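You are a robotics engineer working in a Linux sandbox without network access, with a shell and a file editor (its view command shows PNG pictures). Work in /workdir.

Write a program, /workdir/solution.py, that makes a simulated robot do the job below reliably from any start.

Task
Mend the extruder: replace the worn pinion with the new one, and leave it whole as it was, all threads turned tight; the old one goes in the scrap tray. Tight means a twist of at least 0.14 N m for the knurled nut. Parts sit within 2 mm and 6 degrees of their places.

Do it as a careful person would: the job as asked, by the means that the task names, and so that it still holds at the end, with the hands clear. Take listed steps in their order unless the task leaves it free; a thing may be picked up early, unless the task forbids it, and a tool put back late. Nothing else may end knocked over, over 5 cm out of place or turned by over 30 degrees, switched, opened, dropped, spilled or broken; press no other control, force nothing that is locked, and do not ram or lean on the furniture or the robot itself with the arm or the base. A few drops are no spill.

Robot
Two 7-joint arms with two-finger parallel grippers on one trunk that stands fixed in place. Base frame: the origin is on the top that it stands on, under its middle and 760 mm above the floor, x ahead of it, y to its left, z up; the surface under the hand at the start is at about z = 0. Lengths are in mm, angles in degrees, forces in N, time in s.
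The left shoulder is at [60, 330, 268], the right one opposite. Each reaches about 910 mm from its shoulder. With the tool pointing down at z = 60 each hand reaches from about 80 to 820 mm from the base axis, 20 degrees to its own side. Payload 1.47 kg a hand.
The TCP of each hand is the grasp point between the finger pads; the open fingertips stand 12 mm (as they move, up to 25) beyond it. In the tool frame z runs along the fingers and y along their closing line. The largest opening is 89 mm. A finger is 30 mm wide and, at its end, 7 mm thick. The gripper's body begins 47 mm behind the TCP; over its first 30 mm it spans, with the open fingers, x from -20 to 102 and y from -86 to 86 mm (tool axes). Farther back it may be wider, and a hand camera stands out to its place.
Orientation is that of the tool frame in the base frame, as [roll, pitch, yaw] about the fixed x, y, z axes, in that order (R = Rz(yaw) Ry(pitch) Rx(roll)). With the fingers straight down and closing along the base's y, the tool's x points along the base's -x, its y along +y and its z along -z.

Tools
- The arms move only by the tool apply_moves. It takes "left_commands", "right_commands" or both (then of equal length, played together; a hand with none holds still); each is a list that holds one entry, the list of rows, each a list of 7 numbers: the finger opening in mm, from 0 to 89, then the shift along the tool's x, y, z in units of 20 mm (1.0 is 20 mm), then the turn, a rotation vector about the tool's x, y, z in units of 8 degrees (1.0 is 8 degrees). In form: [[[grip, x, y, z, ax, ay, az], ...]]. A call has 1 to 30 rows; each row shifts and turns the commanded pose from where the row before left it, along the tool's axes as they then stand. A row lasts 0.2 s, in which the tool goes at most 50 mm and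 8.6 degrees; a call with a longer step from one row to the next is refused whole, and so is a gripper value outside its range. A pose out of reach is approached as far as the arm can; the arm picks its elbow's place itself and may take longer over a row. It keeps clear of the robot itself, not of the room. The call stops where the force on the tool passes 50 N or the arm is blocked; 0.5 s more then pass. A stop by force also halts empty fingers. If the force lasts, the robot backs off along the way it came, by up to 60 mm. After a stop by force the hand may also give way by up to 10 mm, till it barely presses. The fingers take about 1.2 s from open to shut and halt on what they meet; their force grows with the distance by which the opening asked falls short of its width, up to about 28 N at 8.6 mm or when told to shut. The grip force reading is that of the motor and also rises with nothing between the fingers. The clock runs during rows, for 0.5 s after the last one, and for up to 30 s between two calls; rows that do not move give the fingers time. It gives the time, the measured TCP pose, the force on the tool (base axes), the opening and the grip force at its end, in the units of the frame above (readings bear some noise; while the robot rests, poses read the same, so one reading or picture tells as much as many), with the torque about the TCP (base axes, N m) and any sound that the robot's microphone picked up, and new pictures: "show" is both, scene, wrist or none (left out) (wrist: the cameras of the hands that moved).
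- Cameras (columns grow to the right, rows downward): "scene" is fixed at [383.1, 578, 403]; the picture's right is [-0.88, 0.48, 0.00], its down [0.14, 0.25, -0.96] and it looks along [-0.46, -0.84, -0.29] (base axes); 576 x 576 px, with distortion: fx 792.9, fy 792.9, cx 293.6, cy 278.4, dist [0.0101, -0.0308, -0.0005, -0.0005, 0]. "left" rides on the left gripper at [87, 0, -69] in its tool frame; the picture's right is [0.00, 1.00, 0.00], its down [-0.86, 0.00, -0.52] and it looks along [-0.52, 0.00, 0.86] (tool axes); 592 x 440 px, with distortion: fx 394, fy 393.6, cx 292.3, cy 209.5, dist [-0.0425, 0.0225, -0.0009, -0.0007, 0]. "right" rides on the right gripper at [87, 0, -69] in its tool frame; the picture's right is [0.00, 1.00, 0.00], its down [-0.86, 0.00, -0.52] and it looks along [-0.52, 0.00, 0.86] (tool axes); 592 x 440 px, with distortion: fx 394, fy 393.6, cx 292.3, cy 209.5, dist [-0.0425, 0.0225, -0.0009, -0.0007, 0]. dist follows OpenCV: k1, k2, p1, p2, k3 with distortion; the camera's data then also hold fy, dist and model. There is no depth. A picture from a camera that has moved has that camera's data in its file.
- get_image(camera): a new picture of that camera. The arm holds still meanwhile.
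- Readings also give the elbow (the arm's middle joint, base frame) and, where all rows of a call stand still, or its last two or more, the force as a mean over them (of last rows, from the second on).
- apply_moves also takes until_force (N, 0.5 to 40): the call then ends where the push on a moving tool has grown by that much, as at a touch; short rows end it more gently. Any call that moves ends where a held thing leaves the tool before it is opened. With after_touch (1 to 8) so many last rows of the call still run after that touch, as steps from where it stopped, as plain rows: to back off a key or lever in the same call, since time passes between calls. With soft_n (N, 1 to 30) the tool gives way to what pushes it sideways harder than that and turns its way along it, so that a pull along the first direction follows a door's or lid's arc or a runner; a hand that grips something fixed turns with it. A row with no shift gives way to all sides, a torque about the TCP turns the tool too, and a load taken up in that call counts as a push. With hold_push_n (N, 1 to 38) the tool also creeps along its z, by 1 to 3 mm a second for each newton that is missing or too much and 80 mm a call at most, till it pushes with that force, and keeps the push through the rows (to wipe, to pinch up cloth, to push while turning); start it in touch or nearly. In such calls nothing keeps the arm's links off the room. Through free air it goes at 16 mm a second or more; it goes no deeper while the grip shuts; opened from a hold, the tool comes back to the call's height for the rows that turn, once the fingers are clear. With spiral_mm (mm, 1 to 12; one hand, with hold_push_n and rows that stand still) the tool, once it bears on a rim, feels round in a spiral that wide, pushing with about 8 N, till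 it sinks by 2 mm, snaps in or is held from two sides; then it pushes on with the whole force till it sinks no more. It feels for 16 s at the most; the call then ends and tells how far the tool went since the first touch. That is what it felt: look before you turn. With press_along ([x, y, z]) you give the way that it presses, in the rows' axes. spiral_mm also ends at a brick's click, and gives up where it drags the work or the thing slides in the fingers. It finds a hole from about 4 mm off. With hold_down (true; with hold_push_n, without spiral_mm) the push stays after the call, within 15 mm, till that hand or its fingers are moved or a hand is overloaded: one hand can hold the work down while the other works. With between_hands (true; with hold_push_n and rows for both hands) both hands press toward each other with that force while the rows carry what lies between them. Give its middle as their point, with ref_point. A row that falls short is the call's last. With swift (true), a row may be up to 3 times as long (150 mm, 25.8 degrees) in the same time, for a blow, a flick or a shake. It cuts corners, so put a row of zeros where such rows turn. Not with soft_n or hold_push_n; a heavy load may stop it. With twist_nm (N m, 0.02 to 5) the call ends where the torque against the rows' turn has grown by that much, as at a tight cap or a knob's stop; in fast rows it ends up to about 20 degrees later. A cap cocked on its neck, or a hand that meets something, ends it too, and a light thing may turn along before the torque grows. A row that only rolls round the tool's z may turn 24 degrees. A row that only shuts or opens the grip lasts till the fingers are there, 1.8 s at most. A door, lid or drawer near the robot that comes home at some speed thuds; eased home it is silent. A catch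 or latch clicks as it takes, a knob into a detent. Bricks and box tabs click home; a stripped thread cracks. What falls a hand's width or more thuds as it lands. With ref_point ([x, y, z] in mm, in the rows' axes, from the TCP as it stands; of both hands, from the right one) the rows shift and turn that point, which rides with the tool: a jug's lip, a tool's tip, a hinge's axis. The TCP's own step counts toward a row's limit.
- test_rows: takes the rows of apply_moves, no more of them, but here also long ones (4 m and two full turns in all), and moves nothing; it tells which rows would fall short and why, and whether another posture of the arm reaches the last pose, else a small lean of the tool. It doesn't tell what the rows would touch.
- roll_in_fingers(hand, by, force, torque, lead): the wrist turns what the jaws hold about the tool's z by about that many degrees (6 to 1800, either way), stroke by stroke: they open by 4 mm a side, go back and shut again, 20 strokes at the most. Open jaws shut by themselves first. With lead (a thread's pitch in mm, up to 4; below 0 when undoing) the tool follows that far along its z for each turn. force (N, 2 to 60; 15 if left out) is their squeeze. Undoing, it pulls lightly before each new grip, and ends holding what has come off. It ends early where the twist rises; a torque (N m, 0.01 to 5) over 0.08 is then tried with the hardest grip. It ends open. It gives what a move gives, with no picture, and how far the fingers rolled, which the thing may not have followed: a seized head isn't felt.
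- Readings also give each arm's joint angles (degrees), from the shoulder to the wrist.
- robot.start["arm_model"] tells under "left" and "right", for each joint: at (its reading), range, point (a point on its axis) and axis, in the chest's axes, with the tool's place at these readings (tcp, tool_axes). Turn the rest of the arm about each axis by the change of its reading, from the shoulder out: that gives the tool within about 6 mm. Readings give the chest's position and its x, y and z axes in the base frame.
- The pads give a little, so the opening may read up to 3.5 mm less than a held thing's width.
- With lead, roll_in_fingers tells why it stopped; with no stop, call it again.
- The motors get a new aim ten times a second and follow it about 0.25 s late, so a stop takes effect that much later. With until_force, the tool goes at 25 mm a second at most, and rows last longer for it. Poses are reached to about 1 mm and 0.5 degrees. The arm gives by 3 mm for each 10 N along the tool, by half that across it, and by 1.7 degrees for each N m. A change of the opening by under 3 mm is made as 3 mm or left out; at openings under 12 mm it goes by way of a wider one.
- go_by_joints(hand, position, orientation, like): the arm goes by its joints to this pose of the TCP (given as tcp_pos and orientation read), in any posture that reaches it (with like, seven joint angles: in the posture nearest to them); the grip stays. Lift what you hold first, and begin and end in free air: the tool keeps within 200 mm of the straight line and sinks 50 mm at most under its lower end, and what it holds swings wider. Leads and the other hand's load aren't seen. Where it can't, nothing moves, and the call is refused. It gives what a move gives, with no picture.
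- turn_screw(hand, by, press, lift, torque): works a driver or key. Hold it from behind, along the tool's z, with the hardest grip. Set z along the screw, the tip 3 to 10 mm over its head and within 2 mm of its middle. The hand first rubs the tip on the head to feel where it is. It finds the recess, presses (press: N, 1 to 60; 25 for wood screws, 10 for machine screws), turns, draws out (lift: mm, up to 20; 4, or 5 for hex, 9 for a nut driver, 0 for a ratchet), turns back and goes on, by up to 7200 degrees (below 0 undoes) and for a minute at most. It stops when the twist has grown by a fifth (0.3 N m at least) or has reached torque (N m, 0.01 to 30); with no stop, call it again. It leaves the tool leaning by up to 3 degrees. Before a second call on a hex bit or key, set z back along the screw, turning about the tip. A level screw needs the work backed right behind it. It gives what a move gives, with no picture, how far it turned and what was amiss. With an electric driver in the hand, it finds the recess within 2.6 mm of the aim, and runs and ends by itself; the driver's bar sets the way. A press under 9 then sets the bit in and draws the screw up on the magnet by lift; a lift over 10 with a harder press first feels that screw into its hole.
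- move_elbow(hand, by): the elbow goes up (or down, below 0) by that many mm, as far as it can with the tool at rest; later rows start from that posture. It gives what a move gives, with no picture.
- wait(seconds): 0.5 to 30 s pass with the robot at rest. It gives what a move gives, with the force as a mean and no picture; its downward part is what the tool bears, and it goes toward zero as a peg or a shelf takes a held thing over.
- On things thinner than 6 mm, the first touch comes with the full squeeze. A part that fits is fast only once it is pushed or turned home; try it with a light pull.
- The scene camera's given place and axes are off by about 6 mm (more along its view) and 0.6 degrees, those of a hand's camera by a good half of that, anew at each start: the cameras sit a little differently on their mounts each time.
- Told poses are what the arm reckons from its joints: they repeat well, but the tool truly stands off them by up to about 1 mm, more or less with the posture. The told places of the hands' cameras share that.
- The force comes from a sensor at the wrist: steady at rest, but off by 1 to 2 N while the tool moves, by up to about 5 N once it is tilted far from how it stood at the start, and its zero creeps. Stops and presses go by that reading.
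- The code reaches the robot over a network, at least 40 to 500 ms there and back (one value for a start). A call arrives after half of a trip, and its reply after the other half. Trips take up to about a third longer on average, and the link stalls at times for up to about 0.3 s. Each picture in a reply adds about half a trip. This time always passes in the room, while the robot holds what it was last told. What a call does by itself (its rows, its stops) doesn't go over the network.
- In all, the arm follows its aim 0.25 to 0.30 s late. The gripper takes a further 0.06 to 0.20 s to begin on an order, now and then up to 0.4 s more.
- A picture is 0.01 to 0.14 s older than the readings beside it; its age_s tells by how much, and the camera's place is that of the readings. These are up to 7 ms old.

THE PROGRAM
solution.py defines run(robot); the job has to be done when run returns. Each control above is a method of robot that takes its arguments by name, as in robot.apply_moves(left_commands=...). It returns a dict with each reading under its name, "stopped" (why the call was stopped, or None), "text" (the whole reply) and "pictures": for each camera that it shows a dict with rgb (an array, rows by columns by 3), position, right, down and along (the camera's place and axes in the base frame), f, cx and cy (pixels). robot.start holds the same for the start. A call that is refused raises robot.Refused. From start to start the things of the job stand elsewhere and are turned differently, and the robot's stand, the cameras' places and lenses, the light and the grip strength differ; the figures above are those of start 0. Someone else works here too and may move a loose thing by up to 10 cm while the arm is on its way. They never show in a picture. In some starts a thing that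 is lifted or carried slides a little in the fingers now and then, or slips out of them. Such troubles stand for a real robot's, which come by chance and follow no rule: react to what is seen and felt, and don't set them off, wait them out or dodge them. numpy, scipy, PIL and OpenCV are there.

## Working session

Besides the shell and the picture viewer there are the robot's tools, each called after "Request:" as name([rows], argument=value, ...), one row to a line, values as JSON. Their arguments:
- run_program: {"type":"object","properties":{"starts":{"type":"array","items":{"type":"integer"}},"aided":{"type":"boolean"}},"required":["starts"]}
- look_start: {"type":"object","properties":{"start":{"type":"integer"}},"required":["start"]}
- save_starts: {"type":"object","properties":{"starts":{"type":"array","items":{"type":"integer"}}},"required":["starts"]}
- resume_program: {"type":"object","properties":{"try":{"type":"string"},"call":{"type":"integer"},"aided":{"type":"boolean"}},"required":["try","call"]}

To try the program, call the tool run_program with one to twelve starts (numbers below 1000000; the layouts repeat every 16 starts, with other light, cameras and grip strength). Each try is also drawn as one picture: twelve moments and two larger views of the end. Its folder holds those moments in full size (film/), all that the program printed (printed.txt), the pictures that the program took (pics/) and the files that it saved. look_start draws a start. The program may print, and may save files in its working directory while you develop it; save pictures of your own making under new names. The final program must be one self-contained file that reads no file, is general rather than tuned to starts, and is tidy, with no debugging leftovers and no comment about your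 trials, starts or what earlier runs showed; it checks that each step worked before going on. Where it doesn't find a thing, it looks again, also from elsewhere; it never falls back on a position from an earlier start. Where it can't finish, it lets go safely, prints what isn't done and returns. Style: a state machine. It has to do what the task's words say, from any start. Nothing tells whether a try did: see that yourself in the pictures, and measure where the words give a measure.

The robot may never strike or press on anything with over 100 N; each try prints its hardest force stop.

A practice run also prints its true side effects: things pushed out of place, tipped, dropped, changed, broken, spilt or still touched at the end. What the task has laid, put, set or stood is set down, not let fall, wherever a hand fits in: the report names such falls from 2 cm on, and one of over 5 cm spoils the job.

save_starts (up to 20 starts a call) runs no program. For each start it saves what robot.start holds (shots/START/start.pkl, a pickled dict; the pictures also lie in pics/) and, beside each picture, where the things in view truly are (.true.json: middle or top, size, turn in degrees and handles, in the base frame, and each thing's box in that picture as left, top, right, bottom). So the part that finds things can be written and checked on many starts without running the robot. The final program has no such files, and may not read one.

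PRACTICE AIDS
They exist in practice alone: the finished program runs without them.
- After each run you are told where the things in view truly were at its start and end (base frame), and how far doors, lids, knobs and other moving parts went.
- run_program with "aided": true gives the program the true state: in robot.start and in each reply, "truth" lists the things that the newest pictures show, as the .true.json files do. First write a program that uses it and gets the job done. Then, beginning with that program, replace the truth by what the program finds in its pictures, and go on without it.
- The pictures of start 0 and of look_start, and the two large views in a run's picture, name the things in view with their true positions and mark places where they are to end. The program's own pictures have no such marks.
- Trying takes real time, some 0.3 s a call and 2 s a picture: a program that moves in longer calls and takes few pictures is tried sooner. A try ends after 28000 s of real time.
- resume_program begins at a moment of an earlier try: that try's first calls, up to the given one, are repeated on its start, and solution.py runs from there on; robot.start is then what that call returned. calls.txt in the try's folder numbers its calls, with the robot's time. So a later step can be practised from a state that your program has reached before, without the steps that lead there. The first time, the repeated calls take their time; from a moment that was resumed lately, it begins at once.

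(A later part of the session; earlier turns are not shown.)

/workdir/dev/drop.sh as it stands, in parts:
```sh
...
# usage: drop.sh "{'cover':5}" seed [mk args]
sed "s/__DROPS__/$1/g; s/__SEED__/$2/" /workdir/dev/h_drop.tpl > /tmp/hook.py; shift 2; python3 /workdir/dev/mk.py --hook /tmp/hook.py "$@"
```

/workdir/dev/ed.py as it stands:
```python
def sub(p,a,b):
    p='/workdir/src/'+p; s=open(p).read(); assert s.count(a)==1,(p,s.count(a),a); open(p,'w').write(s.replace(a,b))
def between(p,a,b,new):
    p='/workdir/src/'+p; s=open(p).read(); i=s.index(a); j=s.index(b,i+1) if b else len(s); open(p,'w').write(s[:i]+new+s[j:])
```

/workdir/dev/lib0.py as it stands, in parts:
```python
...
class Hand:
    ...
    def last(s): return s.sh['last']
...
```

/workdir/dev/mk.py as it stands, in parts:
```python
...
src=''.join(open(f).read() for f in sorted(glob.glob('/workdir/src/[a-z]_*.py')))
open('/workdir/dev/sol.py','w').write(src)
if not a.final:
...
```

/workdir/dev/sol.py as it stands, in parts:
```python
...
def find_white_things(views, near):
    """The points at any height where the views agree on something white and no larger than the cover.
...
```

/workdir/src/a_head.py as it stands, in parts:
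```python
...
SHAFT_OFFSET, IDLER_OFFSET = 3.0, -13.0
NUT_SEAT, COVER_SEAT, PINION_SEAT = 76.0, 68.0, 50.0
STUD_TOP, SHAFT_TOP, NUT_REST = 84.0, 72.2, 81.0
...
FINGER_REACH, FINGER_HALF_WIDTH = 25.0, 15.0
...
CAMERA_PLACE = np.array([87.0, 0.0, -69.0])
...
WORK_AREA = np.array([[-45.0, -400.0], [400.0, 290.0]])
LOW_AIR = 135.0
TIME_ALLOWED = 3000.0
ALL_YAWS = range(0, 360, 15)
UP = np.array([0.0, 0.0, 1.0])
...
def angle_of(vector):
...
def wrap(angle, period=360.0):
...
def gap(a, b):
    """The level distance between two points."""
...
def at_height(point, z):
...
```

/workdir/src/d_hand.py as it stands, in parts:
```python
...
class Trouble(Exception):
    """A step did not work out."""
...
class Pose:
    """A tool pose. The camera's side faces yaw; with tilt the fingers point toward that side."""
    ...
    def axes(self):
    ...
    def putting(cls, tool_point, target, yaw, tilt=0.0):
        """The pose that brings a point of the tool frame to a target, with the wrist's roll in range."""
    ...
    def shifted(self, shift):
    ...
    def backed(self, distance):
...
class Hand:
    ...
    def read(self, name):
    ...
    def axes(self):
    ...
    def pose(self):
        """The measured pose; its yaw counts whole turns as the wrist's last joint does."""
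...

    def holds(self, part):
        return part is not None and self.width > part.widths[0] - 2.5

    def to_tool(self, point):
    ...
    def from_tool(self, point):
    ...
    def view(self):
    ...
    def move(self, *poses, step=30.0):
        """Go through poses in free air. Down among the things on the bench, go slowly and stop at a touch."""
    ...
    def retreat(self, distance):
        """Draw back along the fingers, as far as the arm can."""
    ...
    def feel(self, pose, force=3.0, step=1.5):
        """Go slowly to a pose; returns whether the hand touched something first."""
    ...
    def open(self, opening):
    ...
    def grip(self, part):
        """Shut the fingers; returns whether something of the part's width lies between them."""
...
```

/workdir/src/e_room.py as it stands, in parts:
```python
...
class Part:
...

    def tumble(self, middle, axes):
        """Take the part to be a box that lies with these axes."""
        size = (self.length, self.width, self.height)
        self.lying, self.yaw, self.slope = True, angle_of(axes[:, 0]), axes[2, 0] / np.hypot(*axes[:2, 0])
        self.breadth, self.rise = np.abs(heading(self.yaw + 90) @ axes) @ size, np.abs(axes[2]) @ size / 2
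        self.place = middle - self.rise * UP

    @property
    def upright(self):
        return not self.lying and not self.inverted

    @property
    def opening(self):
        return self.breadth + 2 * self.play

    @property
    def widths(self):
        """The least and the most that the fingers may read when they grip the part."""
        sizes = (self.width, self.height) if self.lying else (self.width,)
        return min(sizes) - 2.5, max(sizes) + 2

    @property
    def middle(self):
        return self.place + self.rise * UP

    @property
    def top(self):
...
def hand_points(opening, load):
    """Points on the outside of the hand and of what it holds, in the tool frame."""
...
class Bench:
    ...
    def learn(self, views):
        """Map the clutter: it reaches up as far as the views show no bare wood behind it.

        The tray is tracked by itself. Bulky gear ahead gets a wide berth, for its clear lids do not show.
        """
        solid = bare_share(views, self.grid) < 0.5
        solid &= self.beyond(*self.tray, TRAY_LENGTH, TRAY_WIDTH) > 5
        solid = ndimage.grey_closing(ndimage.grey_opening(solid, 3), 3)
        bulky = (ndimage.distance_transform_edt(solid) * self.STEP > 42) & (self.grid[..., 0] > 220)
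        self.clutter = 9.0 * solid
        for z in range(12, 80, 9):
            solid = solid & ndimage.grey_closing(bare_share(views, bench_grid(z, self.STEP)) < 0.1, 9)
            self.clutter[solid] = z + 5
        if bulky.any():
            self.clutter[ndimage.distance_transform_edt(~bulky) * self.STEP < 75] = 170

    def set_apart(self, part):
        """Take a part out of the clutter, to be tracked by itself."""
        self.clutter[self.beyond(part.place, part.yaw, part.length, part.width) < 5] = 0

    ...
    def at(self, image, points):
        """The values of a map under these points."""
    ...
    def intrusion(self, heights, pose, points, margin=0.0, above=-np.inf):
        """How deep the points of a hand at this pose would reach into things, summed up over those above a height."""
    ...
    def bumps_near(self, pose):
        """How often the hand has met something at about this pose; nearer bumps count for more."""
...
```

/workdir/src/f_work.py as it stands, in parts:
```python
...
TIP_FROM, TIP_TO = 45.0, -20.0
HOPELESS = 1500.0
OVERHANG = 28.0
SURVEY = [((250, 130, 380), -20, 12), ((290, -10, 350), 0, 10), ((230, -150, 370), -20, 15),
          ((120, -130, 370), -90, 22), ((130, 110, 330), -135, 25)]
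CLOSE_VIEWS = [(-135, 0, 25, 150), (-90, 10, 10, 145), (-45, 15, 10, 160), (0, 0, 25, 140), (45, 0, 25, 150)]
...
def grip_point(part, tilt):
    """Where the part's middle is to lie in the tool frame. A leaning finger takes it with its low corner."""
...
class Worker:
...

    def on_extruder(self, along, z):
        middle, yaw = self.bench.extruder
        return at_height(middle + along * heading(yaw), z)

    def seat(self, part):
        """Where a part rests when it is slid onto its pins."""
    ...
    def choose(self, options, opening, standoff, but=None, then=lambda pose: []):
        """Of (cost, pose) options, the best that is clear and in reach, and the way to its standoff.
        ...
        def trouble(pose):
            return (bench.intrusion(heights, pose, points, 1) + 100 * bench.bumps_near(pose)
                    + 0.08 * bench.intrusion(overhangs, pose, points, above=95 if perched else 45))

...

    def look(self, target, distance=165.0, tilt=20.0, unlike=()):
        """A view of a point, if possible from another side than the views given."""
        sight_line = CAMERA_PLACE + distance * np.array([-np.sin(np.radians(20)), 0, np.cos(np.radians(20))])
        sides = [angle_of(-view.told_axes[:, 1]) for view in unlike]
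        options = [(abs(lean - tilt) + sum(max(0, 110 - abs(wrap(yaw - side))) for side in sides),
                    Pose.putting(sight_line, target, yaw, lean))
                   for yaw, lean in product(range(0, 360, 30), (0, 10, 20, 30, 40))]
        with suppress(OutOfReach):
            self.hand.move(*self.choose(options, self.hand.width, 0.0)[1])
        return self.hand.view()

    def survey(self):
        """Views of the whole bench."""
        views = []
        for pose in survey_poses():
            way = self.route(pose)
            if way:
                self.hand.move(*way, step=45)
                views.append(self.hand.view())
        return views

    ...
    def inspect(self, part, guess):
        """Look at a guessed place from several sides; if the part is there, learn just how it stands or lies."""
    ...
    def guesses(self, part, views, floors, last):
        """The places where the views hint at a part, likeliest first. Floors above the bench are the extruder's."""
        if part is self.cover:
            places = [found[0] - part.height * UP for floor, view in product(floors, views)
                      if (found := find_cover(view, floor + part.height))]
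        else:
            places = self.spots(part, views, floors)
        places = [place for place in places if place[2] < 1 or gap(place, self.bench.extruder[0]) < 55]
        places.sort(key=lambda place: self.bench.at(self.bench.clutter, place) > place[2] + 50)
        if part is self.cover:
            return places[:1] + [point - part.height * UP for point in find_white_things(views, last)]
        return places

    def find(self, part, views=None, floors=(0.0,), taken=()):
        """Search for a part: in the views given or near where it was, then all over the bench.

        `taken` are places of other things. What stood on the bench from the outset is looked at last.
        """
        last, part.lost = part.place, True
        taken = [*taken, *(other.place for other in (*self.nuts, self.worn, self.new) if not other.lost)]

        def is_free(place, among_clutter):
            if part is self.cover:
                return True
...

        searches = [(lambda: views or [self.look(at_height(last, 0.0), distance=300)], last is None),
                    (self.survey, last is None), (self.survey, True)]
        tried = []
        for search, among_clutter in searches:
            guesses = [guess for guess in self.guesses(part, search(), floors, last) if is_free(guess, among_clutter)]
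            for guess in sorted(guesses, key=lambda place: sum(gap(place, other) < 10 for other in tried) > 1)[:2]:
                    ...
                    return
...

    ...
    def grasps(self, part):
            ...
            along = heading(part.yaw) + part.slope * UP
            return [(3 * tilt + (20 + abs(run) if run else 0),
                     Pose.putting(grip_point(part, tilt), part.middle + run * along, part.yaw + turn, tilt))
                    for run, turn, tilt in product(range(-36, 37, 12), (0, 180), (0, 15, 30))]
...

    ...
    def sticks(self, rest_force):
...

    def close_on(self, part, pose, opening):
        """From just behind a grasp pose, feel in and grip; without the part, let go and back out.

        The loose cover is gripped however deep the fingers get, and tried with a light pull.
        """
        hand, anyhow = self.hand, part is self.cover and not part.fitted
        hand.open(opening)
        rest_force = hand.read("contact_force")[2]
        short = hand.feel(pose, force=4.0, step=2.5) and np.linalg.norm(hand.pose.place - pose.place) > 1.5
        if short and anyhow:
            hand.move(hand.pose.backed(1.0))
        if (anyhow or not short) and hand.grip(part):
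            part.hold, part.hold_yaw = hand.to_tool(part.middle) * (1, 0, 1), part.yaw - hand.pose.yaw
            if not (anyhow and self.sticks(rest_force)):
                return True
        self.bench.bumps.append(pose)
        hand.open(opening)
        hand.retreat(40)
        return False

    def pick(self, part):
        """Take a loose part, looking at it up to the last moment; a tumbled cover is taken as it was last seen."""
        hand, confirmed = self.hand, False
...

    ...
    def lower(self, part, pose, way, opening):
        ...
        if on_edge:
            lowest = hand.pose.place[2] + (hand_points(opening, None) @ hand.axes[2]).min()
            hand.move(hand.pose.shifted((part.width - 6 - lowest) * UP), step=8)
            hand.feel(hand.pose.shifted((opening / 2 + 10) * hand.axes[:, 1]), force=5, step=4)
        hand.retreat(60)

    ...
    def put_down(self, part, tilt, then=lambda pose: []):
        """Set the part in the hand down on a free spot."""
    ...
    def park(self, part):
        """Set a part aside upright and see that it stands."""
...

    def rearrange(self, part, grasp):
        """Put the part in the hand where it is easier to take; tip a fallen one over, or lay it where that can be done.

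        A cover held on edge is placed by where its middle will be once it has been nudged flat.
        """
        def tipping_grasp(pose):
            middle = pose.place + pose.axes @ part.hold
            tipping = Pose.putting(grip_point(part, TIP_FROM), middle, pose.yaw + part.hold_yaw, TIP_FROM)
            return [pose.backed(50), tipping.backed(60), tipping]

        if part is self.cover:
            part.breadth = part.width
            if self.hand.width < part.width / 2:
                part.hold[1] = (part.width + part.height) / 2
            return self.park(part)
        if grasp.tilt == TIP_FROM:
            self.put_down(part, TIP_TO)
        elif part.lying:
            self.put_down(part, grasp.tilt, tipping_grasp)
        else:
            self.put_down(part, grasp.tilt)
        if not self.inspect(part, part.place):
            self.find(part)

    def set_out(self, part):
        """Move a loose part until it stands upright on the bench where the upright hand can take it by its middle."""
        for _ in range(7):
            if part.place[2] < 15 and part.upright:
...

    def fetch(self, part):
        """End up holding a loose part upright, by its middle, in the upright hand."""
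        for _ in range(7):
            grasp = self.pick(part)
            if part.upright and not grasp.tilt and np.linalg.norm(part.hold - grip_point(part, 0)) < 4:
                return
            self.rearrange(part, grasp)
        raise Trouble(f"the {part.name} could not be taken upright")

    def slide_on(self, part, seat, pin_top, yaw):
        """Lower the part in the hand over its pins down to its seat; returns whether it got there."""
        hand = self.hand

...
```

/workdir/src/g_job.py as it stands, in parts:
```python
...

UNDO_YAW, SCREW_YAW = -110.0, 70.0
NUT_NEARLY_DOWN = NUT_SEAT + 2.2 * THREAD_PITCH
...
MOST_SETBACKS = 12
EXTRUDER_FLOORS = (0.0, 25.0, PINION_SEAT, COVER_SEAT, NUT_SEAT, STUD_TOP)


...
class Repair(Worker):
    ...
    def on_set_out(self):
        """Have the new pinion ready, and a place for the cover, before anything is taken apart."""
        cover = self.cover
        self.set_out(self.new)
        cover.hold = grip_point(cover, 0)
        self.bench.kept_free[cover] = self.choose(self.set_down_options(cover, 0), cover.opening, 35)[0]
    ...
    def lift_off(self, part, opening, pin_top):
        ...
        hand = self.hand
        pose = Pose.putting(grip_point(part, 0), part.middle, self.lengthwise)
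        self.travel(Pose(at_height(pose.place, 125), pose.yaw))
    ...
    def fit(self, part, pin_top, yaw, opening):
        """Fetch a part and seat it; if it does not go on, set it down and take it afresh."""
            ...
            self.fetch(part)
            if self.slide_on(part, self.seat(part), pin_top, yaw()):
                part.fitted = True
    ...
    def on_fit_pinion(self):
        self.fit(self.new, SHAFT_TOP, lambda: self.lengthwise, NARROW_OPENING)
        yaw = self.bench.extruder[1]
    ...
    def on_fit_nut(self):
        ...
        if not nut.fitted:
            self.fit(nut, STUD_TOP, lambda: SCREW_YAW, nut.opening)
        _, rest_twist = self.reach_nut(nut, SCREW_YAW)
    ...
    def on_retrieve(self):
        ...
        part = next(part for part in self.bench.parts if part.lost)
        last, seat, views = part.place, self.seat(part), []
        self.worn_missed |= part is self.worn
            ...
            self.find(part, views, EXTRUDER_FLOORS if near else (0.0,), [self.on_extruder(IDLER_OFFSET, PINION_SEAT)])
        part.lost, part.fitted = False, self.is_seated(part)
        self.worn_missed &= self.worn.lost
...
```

View /tmp/m.png

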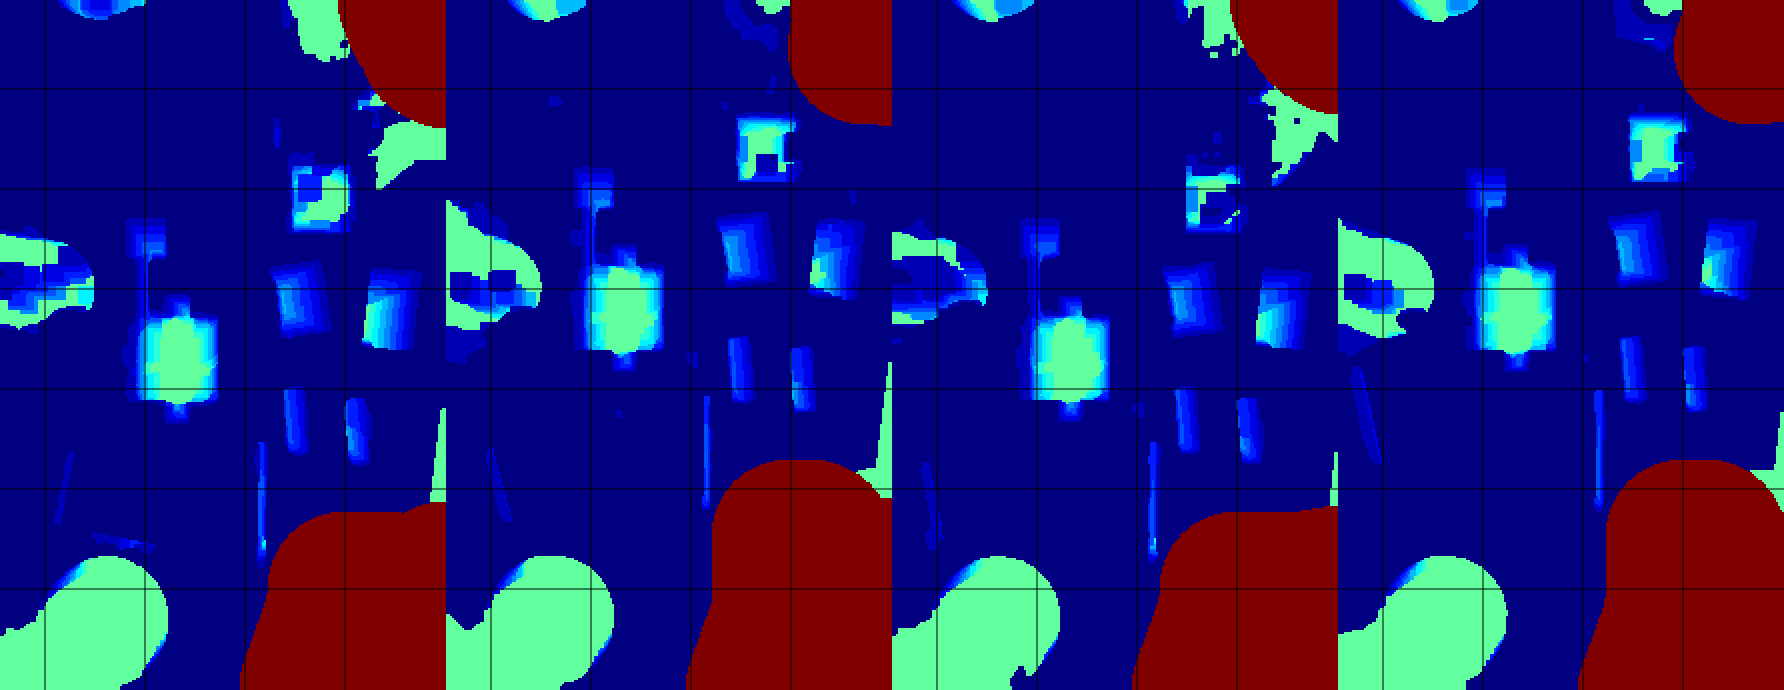

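```bash
cd /workdir && cp -r src src_bak4 && cat > /tmp/e.py <<'E'
import sys; sys.path.insert(0,'/workdir/dev')
from ed import *
# bench: gear
sub('a_head.py','LOW_AIR = 135.0\n','LOW_AIR, GEAR_HEIGHT = 135.0, 170.0\n')
sub('e_room.py','self.STEP < 75] = 170','self.STEP < 75] = GEAR_HEIGHT')
sub('e_room.py','''    def set_apart(self, part):''','''    def from_gear(self, point):
        """The level distance from a point to the berth round the bulky gear."""
        return np.linalg.norm((self.grid[self.clutter == GEAR_HEIGHT] - point)[:, :2], axis=1).min(initial=np.inf)

    def set_apart(self, part):''')
between('f_work.py','    def look(self','    def survey(self','''    def look(self, target, distance=165.0, tilt=20.0, unlike=()):
        """A view of a point, if possible from another side than the views given. Near bulky gear the hand stays high."""
        sight_line = np.array([-np.sin(np.radians(20)), 0, np.cos(np.radians(20))])
        sides = [angle_of(-view.told_axes[:, 1]) for view in unlike]
        options = [(abs(lean - tilt) + 2.5 * farther + sum(max(0, 110 - abs(wrap(yaw - side))) for side in sides),
                    Pose.putting(CAMERA_PLACE + (distance + farther) * sight_line, target, yaw, lean))
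                   for yaw, lean, farther in product(range(0, 360, 30), (0, 10, 20, 30, 40), (0, 60))]
        options = [(cost, pose) for cost, pose in options if pose.place[2] > 125 or self.bench.from_gear(pose.place) > 70]
        with suppress(OutOfReach):
            self.hand.move(*self.choose(options, self.hand.width, 0.0)[1])
        return self.hand.view()

''')
sub('f_work.py','''        places = [place for place in places if place[2] < 1 or gap(place, self.bench.extruder[0]) < 55]
        places.sort(key=lambda place: self.bench.at(self.bench.clutter, place) > place[2] + 50)
        if part is self.cover:
            return places[:1] + [point - part.height * UP for point in find_white_things(views, last)]
        return places
''','''        places = [place for place in places if place[2] < 1 or gap(place, self.bench.extruder[0]) < 55]
        places.sort(key=lambda place: self.bench.at(self.bench.clutter, place) > place[2] + 50)
        if part is self.cover:
            places = places[:1] + [point - part.height * UP for point in find_white_things(views, last)]
        return [place for place in places if self.bench.at(self.bench.clutter, place) < GEAR_HEIGHT]
''')
# find: floors
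between('f_work.py','    def find(self, part','        def is_free(','''    def is_over_extruder(self, place):
        return gap(place, self.bench.extruder[0]) < 70 and place[2] > 25

    def find(self, part, views=None):
        """Search for a part: in the views given or near where it was, then all over the bench.

        Where something stood on the bench from the outset, it is looked for last.
        """
        last, part.lost = part.place, True
        perched = last is not None and self.is_over_extruder(last)
        floors = EXTRUDER_FLOORS if perched else (0.0,)
        taken = [other.place for other in (*self.nuts, self.worn, self.new) if not other.lost]
        taken.append(self.on_extruder(IDLER_OFFSET, PINION_SEAT))

''')
sub('f_work.py','''        searches = [(lambda: views or [self.look(at_height(last, 0.0), distance=300)], last is None),
                    (self.survey, last is None), (self.survey, True)]
        tried = []
        for search, among_clutter in searches:
''','''        def look_round():
            nearby = []
            while len(nearby) < 3:
                nearby.append(self.look(at_height(last, 40 * perched), distance=250, tilt=5, unlike=nearby))
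            return nearby

        tried = []
        for search, among_clutter in ((lambda: views or look_round(), last is None), (self.survey, last is None),
                                      (self.survey, True)):
''')
sub('g_job.py','EXTRUDER_FLOORS = (0.0, 25.0, PINION_SEAT, COVER_SEAT, NUT_SEAT, STUD_TOP)\n','')
sub('f_work.py','OVERHANG = 28.0\n','OVERHANG = 28.0\nEXTRUDER_FLOORS = (0.0, 25.0, PINION_SEAT, COVER_SEAT, NUT_SEAT, STUD_TOP)\n')
between('g_job.py','        last, seat, views = part.place','        part.lost, part.fitted = False','''        last, seat = part.place, self.seat(part)
        self.worn_missed |= part is self.worn
        if part.fitted:
            seat[2] = last[2]
        part.yaw = self.bench.extruder[1]
        if not (self.is_over_extruder(last) and gap(last, seat) < 15 and self.inspect(part, seat)):
            part.place = last
            self.find(part)
''')
# choose: exact map counts more
sub('f_work.py','return (bench.intrusion(heights, pose, points, 1) + 100','return (bench.intrusion(heights, pose, points, 1) * (4 if perched else 1) + 100')
sub('f_work.py','''* (4 if perched else 1) + 100 * bench.bumps_near(pose)
''','''* (4 if perched else 1) + 100 * bench.bumps_near(pose)
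''')
# close_on
between('f_work.py','    def close_on(','    def pick(','''    def close_on(self, part, pose, opening):
        """From just behind a grasp pose, feel in and grip; without the part, let go and back out.

        Fingers that stop short still grip a loose part if they reach far enough down it; it is tried with a pull.
        """
        hand, loose_cover = self.hand, part is self.cover and not part.fitted
        hand.open(opening)
        rest_force = hand.read("contact_force")[2]
        short = hand.feel(pose, force=4.0, step=2.5) and np.linalg.norm(hand.pose.place - pose.place) > 1.5
        enough = not short or loose_cover or not part.fitted and hand.lowest < part.top[2] - 6
        if short and enough:
            hand.move(hand.pose.backed(1.0))
        if enough and hand.grip(part):
            part.hold, part.hold_yaw = hand.to_tool(part.middle) * (1, 0, 1), part.yaw - hand.pose.yaw
            if not ((short or loose_cover) and self.sticks(rest_force)):
                return True
        self.bench.bumps.append(pose)
        hand.open(opening)
        hand.retreat(40)
        return False

''')
sub('f_work.py','''            lowest = hand.pose.place[2] + (hand_points(opening, None) @ hand.axes[2]).min()
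            hand.move(hand.pose.shifted((part.width - 6 - lowest) * UP), step=8)
''','''            hand.move(hand.pose.shifted((part.width - 6 - hand.lowest) * UP), step=8)
''')
sub('d_hand.py','''    def holds(self, part):''','''    @property
    def lowest(self):
        """The height of the fingers' lowest corner."""
        return min(self.from_tool(np.array([x, 0, FINGER_REACH]))[2] for x in (-FINGER_HALF_WIDTH, FINGER_HALF_WIDTH))

    def holds(self, part):''')
# cover orientation
sub('g_job.py','''    @property
    def lengthwise(self):
        """The hand's yaw whose fingers close across the extruder."""
        return wrap(self.bench.extruder[1] + 90, 180) - 90

''','')
sub('f_work.py','''    def on_extruder(self, along, z):''','''    @property
    def lengthwise(self):
        """The hand's yaw whose fingers close across the extruder."""
        return wrap(self.bench.extruder[1] + 90, 180) - 90

    def is_backward(self, part, hold_yaw):
        """Whether a part that is held so would have its shaft hole at the wrong end over the extruder."""
        turned = abs(wrap(self.lengthwise + hold_yaw - self.bench.extruder[1])) > 90
        return part is self.cover and not part.lying and turned

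    def on_extruder(self, along, z):''')
sub('f_work.py','return [(3 * tilt + (20 + abs(run) if run else 0),\n','return [(3 * tilt + (20 + abs(run) if run else 0) + 15 * self.is_backward(part, turn),\n')
between('f_work.py','    def rearrange(','    def set_out(','''    def rearrange(self, part, grasp):
        """Put the part in the hand down so that the next grasp is a better one.

        A fallen round part is tipped over, or laid where that can be done. A cover that is held on edge is
        placed by where its middle will be once it has been nudged flat.
        """
        def next_grasp(turn, tilt):
            def poses(pose):
                after = Pose.putting(grip_point(part, tilt), pose.place + pose.axes @ part.hold, pose.yaw + turn, tilt)
                return [pose.backed(50), after.backed(60), after]
            return poses

        if part is self.cover and part.lying:
            part.breadth = part.width
            if self.hand.width < part.width / 2:
                part.hold[1] = (part.width + part.height) / 2
            return self.park(part)
        if grasp.tilt == TIP_FROM:
            self.put_down(part, TIP_TO)
        elif part.lying:
            self.put_down(part, grasp.tilt, next_grasp(part.hold_yaw, TIP_FROM))
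        else:
            self.put_down(part, grasp.tilt, next_grasp(180 * self.is_backward(part, part.hold_yaw), 0))
        if not self.inspect(part, part.place):
            self.find(part)

''')
between('f_work.py','    def fetch(','    def slide_on(','''    def fetch(self, part):
        """End up holding a loose part upright, by its middle and the right way round, in the upright hand."""
        for _ in range(7):
            grasp = self.pick(part)
            centred = not grasp.tilt and np.linalg.norm(part.hold - grip_point(part, 0)) < 4
            if part.upright and centred and not self.is_backward(part, part.hold_yaw):
                return
            self.rearrange(part, grasp)
        raise Trouble(f"the {part.name} could not be taken upright")

''')
sub('g_job.py','pin_top, yaw())','pin_top, yaw)')
sub('g_job.py','lambda: self.lengthwise','self.lengthwise')
sub('g_job.py','lambda: SCREW_YAW','SCREW_YAW')
sub('g_job.py','''        cover = self.cover
        self.fit(cover, STUD_TOP, lambda: self.bench.extruder[1] - round(cover.hold_yaw / 180) * 180, cover.opening)
''','''        self.fit(self.cover, STUD_TOP, self.lengthwise, self.cover.opening)
''')
E
python3 /tmp/e.py && python3 dev/mk.py --final && awk 'length>120{print FILENAME": "FNR": "length}' src/*.py; grep -n "find(" src/*.py
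```

```text
src/f_work.py: 115: 121
src/f_work.py: 121: 122
src/f_work.py:217:    def find(self, part, views=None):
src/f_work.py:323:                    self.find(part)
src/f_work.py:338:                    self.find(part)
src/f_work.py:378:            self.find(part)
src/f_work.py:404:            self.find(part)
src/g_job.py:119:        self.find(self.new, views + close)
src/g_job.py:388:            self.find(part)
```

```bash
cd /workdir && cat > /tmp/e.py <<'E'
import sys; sys.path.insert(0,'/workdir/dev')
from ed import *
sub('f_work.py','15 * self.is_backward(part, turn)','30 * self.is_backward(part, turn)')
sub('f_work.py','"""A view of a point, if possible from another side than the views given. Near bulky gear the hand stays high."""','"""A view of a point, if possible from another side than the views given, and from high up near bulky gear."""')
sub('f_work.py','''        options = [(cost, pose) for cost, pose in options if pose.place[2] > 125 or self.bench.from_gear(pose.place) > 70]
''','''        options = [(cost, pose) for cost, pose in options
                   if pose.place[2] > 125 or self.bench.from_gear(pose.place) > 70]
''')
E
python3 /tmp/e.py; sed "s/__DROPS__/{'new pinion':1,'worn pinion':2,'cover':1}/g; s/__SEED__/7/" dev/h_drop.tpl > /tmp/hook.py && cat >> /tmp/hook.py <<'E'
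_w = way_to_teeth; _once = [True]
def way_to_teeth(v, m):
    flip = 180 * _once[0]; _once[0] = False
    return wrap(_w(v, m) + flip)
CAP = 1300
E
python3 dev/mk.py --hook /tmp/hook.py
```

```text
(no output)
```

Request:
run_program(starts=[20,128,141,143], aided=true)

```text
start 20: the program ran to its end; ended at 2055 s after 996 calls; force stops 0; side effects: none; picture: runs/038_start20/film.png
truly, at the start (base frame, mm): idler roller middle [132.0, -36.0, 58.0], turned -90.0 degrees; extruder cover middle [132.0, -23.0, 72.0], turned -90.0 degrees; knurled nut middle [132.0, 7.0, 83.0], turned -90.0 degrees; knurled nut middle [132.0, -53.0, 83.0], turned -90.0 degrees; worn pinion middle [132.0, -20.0, 59.0], turned -90.0 degrees; scrap top [107.0, -147.0, 4.0], turned -54.0 degrees; bench power supply volts dial middle [394.0, -238.0, 62.0], turned to 0.0 degrees (shut 0.0, open 270.0); bench power supply power switch middle [398.0, -300.0, 64.0], turned to -12.0 degrees (shut -12.0, open 12.0); test cradle clamp middle [300.0, -193.0, 87.0], turned to 105.0 degrees (shut 0.0, open 105.0); bench power supply middle [481.0, -260.0, 75.0], turned -90.0 degrees; black banana plug middle [343.0, -240.0, 33.0], turned -90.0 degrees; red banana plug middle [343.0, -280.0, 33.0], turned -90.0 degrees; black test lead middle [362.0, -199.0, 15.0]; red test lead middle [361.0, -321.0, 15.0]; cell charger test button middle [440.0, -125.0, 38.0], slid to -0.0 (shut 0.0, open 3.0); test cradle middle [305.0, -260.0, 16.0], turned -90.0 degrees
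truly, at the end (base frame, mm): idler roller middle [132.0, -37.0, 58.0], turned -88.0 degrees; pinion middle [132.0, -20.0, 59.0], turned -154.0 degrees; extruder cover middle [132.0, -23.0, 72.0], turned -92.0 degrees; knurled nut middle [133.0, 7.0, 83.0], turned -46.0 degrees; knurled nut middle [131.0, -53.0, 83.0], turned 100.0 degrees; worn pinion middle [134.0, -120.0, 13.0], turned -93.0 degrees; scrap top [107.0, -148.0, 4.0], turned -54.0 degrees; extruder body middle [132.0, -23.0, 45.0], turned -91.0 degrees; lithium cell middle [252.0, -80.0, 9.0], turned -81.0 degrees; test cradle clamp middle [300.0, -193.0, 87.0], turned to 105.0 degrees (shut 0.0, open 105.0); driver board middle [255.0, 40.0, 4.0], turned -82.0 degrees; lithium cell middle [311.0, -91.0, 9.0], turned -85.0 degrees; solder reel middle [262.0, 140.0, 36.0], turned -90.0 degrees; flux brush middle [217.0, -162.0, 10.0], turned -94.0 degrees; plywood tag middle [345.0, 30.0, 3.0], turned -96.0 degrees; soldering station power switch middle [310.0, 196.0, 59.0], turned to -12.0 degrees (shut -12.0, open 12.0)
truly, parts that move: bench power supply volts dial turns from 0 (shut) to 270 (open) degrees: 0 at the start, 0 to 0 on the way, 0 at the end; bench power supply power switch turns from -12 (shut) to 12 (open) degrees: -12 at the start, -12 to -12 on the way, -12 at the end; test cradle clamp turns from 0 (shut) to 105 (open) degrees: 105 at the start, 105 to 105 on the way, 105 at the end; cell charger test button slides from 0 (shut) to 3 (open) mm: -0 at the start, -0 to -0 on the way, -0 at the end; small monitor power switch turns from -12 (shut) to 12 (open) degrees: -12 at the start, -12 to -12 on the way, -12 at the end; soldering station power switch turns from -12 (shut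) to 12 (open) degrees: -12 at the start, -12 to -12 on the way, -12 at the end; charger front sprung contact slides from 0 (shut) to 7 (open) mm: -0 at the start, -0 to -0 on the way, -0 at the end; charger rear sprung contact slides from 0 (shut) to 7 (open) mm: -0 at the start, -0 to -0 on the way, -0 at the end

start 128: the program ran to its end; ended at 2187 s after 1300 calls; force stops 0; side effects: none; picture: runs/038_start128/film.png
truly, at the start (base frame, mm): idler roller middle [132.0, -86.0, 58.0], turned -90.0 degrees; pinion middle [199.0, -37.0, 9.0], turned 158.0 degrees; extruder cover middle [132.0, -73.0, 72.0], turned -90.0 degrees; knurled nut middle [132.0, -43.0, 83.0], turned -90.0 degrees; knurled nut middle [132.0, -103.0, 83.0], turned -90.0 degrees; worn pinion middle [132.0, -70.0, 59.0], turned -90.0 degrees; charger front sprung contact middle [485.0, -112.0, 32.0], slid to -0.0 (shut 0.0, open 7.0); cell charger test button middle [440.0, -175.0, 38.0], slid to -0.0 (shut 0.0, open 3.0); test cradle clamp middle [300.0, -243.0, 87.0], turned to 105.0 degrees (shut 0.0, open 105.0); plywood tag middle [345.0, -20.0, 3.0], turned -96.0 degrees; charger rear sprung contact middle [525.0, -112.0, 32.0], slid to -0.0 (shut 0.0, open 7.0); lithium cell middle [311.0, -141.0, 9.0], turned -85.0 degrees; cell charger middle [485.0, -145.0, 21.0], turned -90.0 degrees; drill charging dock middle [485.0, -5.0, 12.0], turned -90.0 degrees; cell charger power switch middle [445.0, -197.0, 16.0], turned to -12.0 degrees (shut -12.0, open 12.0); driver board middle [255.0, -10.0, 4.0], turned -82.0 degrees
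truly, at the end (base frame, mm): idler roller middle [131.0, -86.0, 58.0], turned -90.0 degrees; pinion middle [199.0, -37.0, 9.0], turned 158.0 degrees; extruder cover middle [175.0, 31.0, 4.0], turned 90.0 degrees; knurled nut middle [173.0, -159.0, 7.0], turned -73.0 degrees; knurled nut middle [201.0, -84.0, 7.0], turned 15.0 degrees; worn pinion middle [183.0, -104.0, 8.0], turned -89.0 degrees; lithium cell middle [248.0, -131.0, 9.0], turned -85.0 degrees; lithium cell middle [311.0, -141.0, 9.0], turned -85.0 degrees; flux brush middle [215.0, -210.0, 10.0], turned -90.0 degrees; extruder body middle [132.0, -73.0, 45.0], turned -90.0 degrees; driver board middle [255.0, -10.0, 4.0], turned -82.0 degrees; test cradle clamp middle [300.0, -243.0, 87.0], turned to 105.0 degrees (shut 0.0, open 105.0); plywood tag middle [345.0, -20.0, 3.0], turned -96.0 degrees; scrap tray middle [51.0, -197.0, 11.0], turned -80.0 degrees; test cradle middle [305.0, -310.0, 16.0], turned -90.0 degrees; solder reel middle [262.0, 90.0, 36.0], turned -90.0 degrees
truly, parts that move: charger front sprung contact slides from 0 (shut) to 7 (open) mm: -0 at the start, -0 to -0 on the way, -0 at the end; cell charger test button slides from 0 (shut) to 3 (open) mm: -0 at the start, -0 to -0 on the way, -0 at the end; test cradle clamp turns from 0 (shut) to 105 (open) degrees: 105 at the start, 105 to 105 on the way, 105 at the end; charger rear sprung contact slides from 0 (shut) to 7 (open) mm: -0 at the start, -0 to -0 on the way, -0 at the end; cell charger power switch turns from -12 (shut) to 12 (open) degrees: -12 at the start, -12 to -12 on the way, -12 at the end; soldering station power switch turns from -12 (shut) to 12 (open) degrees: -12 at the start, -12 to -12 on the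 way, -12 at the end; soldering station heat dial turns from 0 (shut) to 180 (open) degrees: 0 at the start, 0 to 0 on the way, 0 at the end

start 141: the program ran to its end; ended at 1447 s after 1203 calls; force stops 0; side effects: none; picture: runs/038_start141/film.png
truly, at the start (base frame, mm): idler roller middle [132.0, -36.0, 58.0], turned -90.0 degrees; extruder cover middle [132.0, -23.0, 72.0], turned -90.0 degrees; knurled nut middle [132.0, 7.0, 83.0], turned -90.0 degrees; knurled nut middle [132.0, -53.0, 83.0], turned -90.0 degrees; worn pinion middle [132.0, -20.0, 59.0], turned -90.0 degrees; scrap top [62.0, -179.0, 4.0], turned -75.0 degrees; small monitor power switch middle [565.0, 145.0, 109.0], turned to -12.0 degrees (shut -12.0, open 12.0); test cradle clamp middle [300.0, -193.0, 87.0], turned to 105.0 degrees (shut 0.0, open 105.0); bench power supply volts dial middle [394.0, -238.0, 62.0], turned to 0.0 degrees (shut 0.0, open 270.0); bench power supply power switch middle [398.0, -300.0, 64.0], turned to -12.0 degrees (shut -12.0, open 12.0); bench power supply middle [481.0, -260.0, 75.0], turned -90.0 degrees; black banana plug middle [343.0, -240.0, 33.0], turned -90.0 degrees; red banana plug middle [343.0, -280.0, 33.0], turned -90.0 degrees; black test lead middle [362.0, -199.0, 15.0]; cell charger test button middle [440.0, -125.0, 38.0], slid to -0.0 (shut 0.0, open 3.0); red test lead middle [361.0, -321.0, 15.0]
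truly, at the end (base frame, mm): idler roller middle [132.0, -36.0, 58.0], turned -90.0 degrees; pinion middle [156.0, 102.0, 9.0], turned 169.0 degrees; extruder cover middle [171.0, -129.0, 4.0], turned -90.0 degrees; knurled nut middle [195.0, 41.0, 7.0], turned 47.0 degrees; knurled nut middle [200.0, -22.0, 7.0], turned 16.0 degrees; worn pinion middle [152.0, -12.0, 59.0], turned -11.0 degrees; scrap top [62.0, -179.0, 4.0], turned -75.0 degrees; extruder body middle [132.0, -23.0, 45.0], turned -90.0 degrees; lithium cell middle [248.0, -81.0, 9.0], turned -85.0 degrees; flux brush middle [215.0, -160.0, 10.0], turned -90.0 degrees; scrap tray middle [62.0, -179.0, 11.0], turned -75.0 degrees; driver board middle [255.0, 40.0, 4.0], turned -82.0 degrees; test cradle clamp middle [300.0, -193.0, 87.0], turned to 105.0 degrees (shut 0.0, open 105.0); lithium cell middle [311.0, -91.0, 9.0], turned -85.0 degrees; solder reel middle [262.0, 140.0, 36.0], turned -90.0 degrees; plywood tag middle [345.0, 30.0, 3.0], turned -96.0 degrees
truly, parts that move: small monitor power switch turns from -12 (shut) to 12 (open) degrees: -12 at the start, -12 to -12 on the way, -12 at the end; test cradle clamp turns from 0 (shut) to 105 (open) degrees: 105 at the start, 105 to 105 on the way, 105 at the end; bench power supply volts dial turns from 0 (shut) to 270 (open) degrees: 0 at the start, 0 to 0 on the way, 0 at the end; bench power supply power switch turns from -12 (shut) to 12 (open) degrees: -12 at the start, -12 to -12 on the way, -12 at the end; cell charger test button slides from 0 (shut) to 3 (open) mm: -0 at the start, -0 to -0 on the way, -0 at the end; charger rear sprung contact slides from 0 (shut) to 7 (open) mm: -0 at the start, -0 to -0 on the way, -0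 at the end; charger front sprung contact slides from 0 (shut) to 7 (open) mm: -0 at the start, -0 to -0 on the way, -0 at the end; soldering station power switch turns from -12 (shut) to 12 (open) degrees: -12 at the start, -12 to -12 on the way, -12 at the end

start 143: the program ran to its end; ended at 846 s after 520 calls; force stops 0; side effects: none; picture: runs/038_start143/film.png
truly, at the start (base frame, mm): pinion middle [164.0, 31.0, 9.0], turned 107.0 degrees; extruder cover middle [132.0, -73.0, 72.0], turned -90.0 degrees; knurled nut middle [132.0, -43.0, 83.0], turned -90.0 degrees; knurled nut middle [132.0, -103.0, 83.0], turned -90.0 degrees; scrap top [28.0, -188.0, 4.0], turned -102.0 degrees; small monitor power switch middle [565.0, 95.0, 109.0], turned to -12.0 degrees (shut -12.0, open 12.0); charger front sprung contact middle [485.0, -113.0, 32.0], slid to -0.0 (shut 0.0, open 7.0); drill charging dock middle [485.0, -5.0, 12.0], turned -90.0 degrees; bench power supply power switch middle [398.0, -350.0, 64.0], turned to -12.0 degrees (shut -12.0, open 12.0); charger rear sprung contact middle [525.0, -113.0, 32.0], slid to -0.0 (shut 0.0, open 7.0); reflow hot plate start button middle [411.0, -508.0, 23.0], slid to -0.0 (shut 0.0, open 3.0); blinker board middle [300.0, -480.0, 4.0], turned -102.0 degrees; reflow hot plate power switch middle [410.0, -542.0, 22.0], turned to -12.0 degrees (shut -12.0, open 12.0); wire reel middle [370.0, -580.0, 14.0], turned -90.0 degrees; sensor board middle [235.0, -460.0, 4.0], turned -85.0 degrees; cell charger test button middle [440.0, -175.0, 38.0], slid to -0.0 (shut 0.0, open 3.0)
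truly, at the end (base frame, mm): idler roller middle [132.0, -86.0, 58.0], turned -89.0 degrees; pinion middle [164.0, 31.0, 9.0], turned 107.0 degrees; extruder cover middle [175.0, 86.0, 4.0], turned 179.0 degrees; knurled nut middle [58.0, -122.0, 7.0], turned 71.0 degrees; knurled nut middle [199.0, -73.0, 7.0], turned 16.0 degrees; worn pinion middle [142.0, -61.0, 58.0], turned 69.0 degrees; scrap top [23.0, -201.0, 4.0], turned -113.0 degrees; test cradle clamp middle [300.0, -243.0, 87.0], turned to 105.0 degrees (shut 0.0, open 105.0); lithium cell middle [248.0, -131.0, 9.0], turned -85.0 degrees; extruder body middle [132.0, -73.0, 45.0], turned -90.0 degrees; lithium cell middle [311.0, -141.0, 9.0], turned -85.0 degrees; flux brush middle [215.0, -210.0, 10.0], turned -90.0 degrees; driver board middle [255.0, -10.0, 4.0], turned -82.0 degrees; heat gun middle [325.0, -785.0, 97.0], turned -90.0 degrees; plywood tag middle [345.0, -20.0, 3.0], turned -96.0 degrees; solder reel middle [262.0, 90.0, 36.0], turned -90.0 degrees
truly, parts that move: small monitor power switch turns from -12 (shut) to 12 (open) degrees: -12 at the start, -12 to -12 on the way, -12 at the end; charger front sprung contact slides from 0 (shut) to 7 (open) mm: -0 at the start, -0 to -0 on the way, -0 at the end; bench power supply power switch turns from -12 (shut) to 12 (open) degrees: -12 at the start, -12 to -12 on the way, -12 at the end; charger rear sprung contact slides from 0 (shut) to 7 (open) mm: -0 at the start, -0 to -0 on the way, -0 at the end; reflow hot plate start button slides from 0 (shut) to 3 (open) mm: -0 at the start, -0 to -0 on the way, -0 at the end; reflow hot plate power switch turns from -12 (shut) to 12 (open) degrees: -12 at the start, -12 to -12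 on the way, -12 at the end; cell charger test button slides from 0 (shut) to 3 (open) mm: -0 at the start, -0 to -0 on the way, -0 at the end; soldering station power switch turns from -12 (shut) to 12 (open) degrees: -12 at the start, -12 to -12 on the way, -12 at the end
```

```bash
cd /workdir; python3 dev/drops.py 038 | cut -c1-260; grep -c "## DROP" runs/038_*/log.txt; grep -n "inspect <new" runs/038_start20/log.txt | head -6 | cut -c1-120
```

```text
038_start128

  call 196 t 393.7 DROP worn wornp[183,-104,8]-89/90 I+L C- I+L C- I+L C- I+L C- 
      !!348 on_scrap_worn Trouble('the worn pinion could not be picked up') 
      !!353 on_scrap_worn Blocked("the hand was stopped on its way: stopped in row 29 (left hand): the force on the tool c C- C- C- 
      !!388 on_scrap_worn Blocked("the hand was stopped on its way: stopped in row 5 (left hand): the force on the tool ch C- C- 
      !!411 on_scrap_worn Blocked("the hand was stopped on its way: stopped in row 5 (left hand): the force on the tool ch 
      !!415 on_scrap_worn Blocked("the hand was stopped on its way: stopped in row 10 (left hand): the force on the tool c C- I+L C- 
      !!473 on_scrap_worn Blocked("the hand was stopped on its way: stopped in row 5 (left hand): the force on the tool ch C- C- 
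      !!499 on_scrap_worn Blocked("the hand was stopped on its way: stopped in row 5 (left hand): the force on the tool ch C- I+L I+L I+L I+L I+L 
      !!707 on_scrap_worn Trouble('the worn pinion could not be picked up') I+L I+L I+L I+L I+L I+L 
      !!961 on_scrap_worn Trouble('the worn pinion could not be picked up') I+L I+L I+L I+L I+L I+L 
      !!1215 on_scrap_worn Trouble('the worn pinion could not be picked up') I+L 
      !!1289 on_scrap_worn SystemError('call cap') 
038_start141

  call 423 t 558.1 DROP worn wornp[155,-13,59]-12/0 I-L I+L C- C- C- 
      !!501 on_scrap_worn Blocked("the hand was stopped on its way: stopped in row 2 (left hand): the force on the tool ch C- 
      !!518 on_scrap_worn Blocked("the hand was stopped on its way: stopped in row 2 (left hand): the force on the tool ch 
      !!525 on_scrap_worn Blocked("the hand was stopped on its way: stopped in row 2 (left hand): the force on the tool ch C- C- 
      !!552 on_scrap_worn Blocked("the hand was stopped on its way: stopped in row 2 (left hand): the force on the tool ch 
      !!559 on_scrap_worn Blocked("the hand was stopped on its way: stopped in row 2 (left hand): the force on the tool ch 
      !!568 on_scrap_worn Blocked("the hand was stopped on its way: stopped in row 2 (left hand): the force on the tool ch 
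      !!575 on_scrap_worn Blocked("the hand was stopped on its way: stopped in row 2 (left hand): the force on the tool ch C- I-L I+L C- C- I-L I+L C- 
      !!1037 on_scrap_worn Trouble('the worn pinion could not be picked up') C- I-L I+L 
      !!1162 on_scrap_worn Blocked("the hand was stopped on its way: stopped in row 2 (left hand): the force on the tool ch 
      !!1169 on_scrap_worn Blocked("the hand was stopped on its way: stopped in row 2 (left hand): the force on the tool ch C- 
      !!1185 on_scrap_worn Blocked("the hand was stopped on its way: stopped in row 2 (left hand): the force on the tool ch C- 
      !!1202 on_scrap_worn Blocked("the hand was stopped on its way: stopped in row 2 (left hand): the force on the tool ch 
038_start143

  call 213 t 376.3 DROP worn wornp[71,-141,9]143/0 I+L I+L C+ 
  call 298 t 499.1 DROP worn wornp[142,-66,58]6/90 I+L 
      !!336 on_scrap_worn Slipped('the worn pinion slipped out of the fingers') I+L 
      !!362 on_scrap_worn Blocked("the hand was stopped on its way: stopped in row 7 (left hand): the force on the tool ch 
      !!369 on_scrap_worn Blocked("the hand was stopped on its way: stopped in row 7 (left hand): the force on the tool ch 
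      !!374 on_scrap_worn Blocked("the hand was stopped on its way: stopped in row 7 (left hand): the force on the tool ch C- 
      !!388 on_scrap_worn Blocked("the hand was stopped on its way: stopped in row 7 (left hand): the force on the tool ch C- C- C- C- 
      !!429 on_scrap_worn Blocked("the hand was stopped on its way: stopped in row 7 (left hand): the force on the tool ch C- 
      !!443 on_scrap_worn Blocked("the hand was stopped on its way: stopped in row 7 (left hand): the force on the tool ch C- C- C- C- C- I+L 
      !!515 on_scrap_worn Trouble('the worn pinion could not be picked up') 
      !!517 on_scrap_worn Trouble('there is no clear pose for the hand') 
      !!518 on_scrap_worn Trouble('there is no clear pose for the hand') 
      !!519 on_scrap_worn Trouble('there is no clear pose for the hand') 
038_start20

  call 328 t 668.5 DROP worn wornp[155,38,9]-4/0 I+L I+L I+L C- I+L I+L I+L C+ 
  call 517 t 1067.5 DROP worn wornp[134,-120,13]-93/0 I+L C+ 
  call 561 t 1154.9 DROP new pinion[157,3,59]-47/0 I+ C+ I+ I+ C+ S+ 
  call 676 t 1361.8 DROP cover cover[220,-80,16]-92/161 I+L C+ I+ C+ I+ C+ 
      !!773 on_fit_cover Slipped('the cover slipped out of the fingers') I+ C+ S+ 
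runs/038_start128/log.txt:1
runs/038_start141/log.txt:1
runs/038_start143/log.txt:2
runs/038_start20/log.txt:4
45:  inspect <new pinion [73. 55.  0.] -174.1 lying hold None> [74. 54.  0.] -> True
96:  inspect <new pinion [20. 89.  0.] -55.4 lying hold None> [19. 89.  0.] -> True
143:  inspect <new pinion [209. -25.   0.] -135.6 lying hold [-2.6  0.  21. ]> [209.3 -24.1   0. ] -> True
175:  inspect <new pinion [207.4 -61.9   0. ] -0.3 hold [-10.4   0.   20.1]> [200.  -61.5   0. ] -> True
690:  inspect <new pinion [156.4   2.9  50.8] 89.9 hold [-0.1 -0.1 23.7]> [157.   3.  50.] -> True
725:  inspect <new pinion [204.4 -31.6   0. ] 74.8 hold [-0.9  0.4 24.7]> [204.6 -32.    0. ] -> True
```

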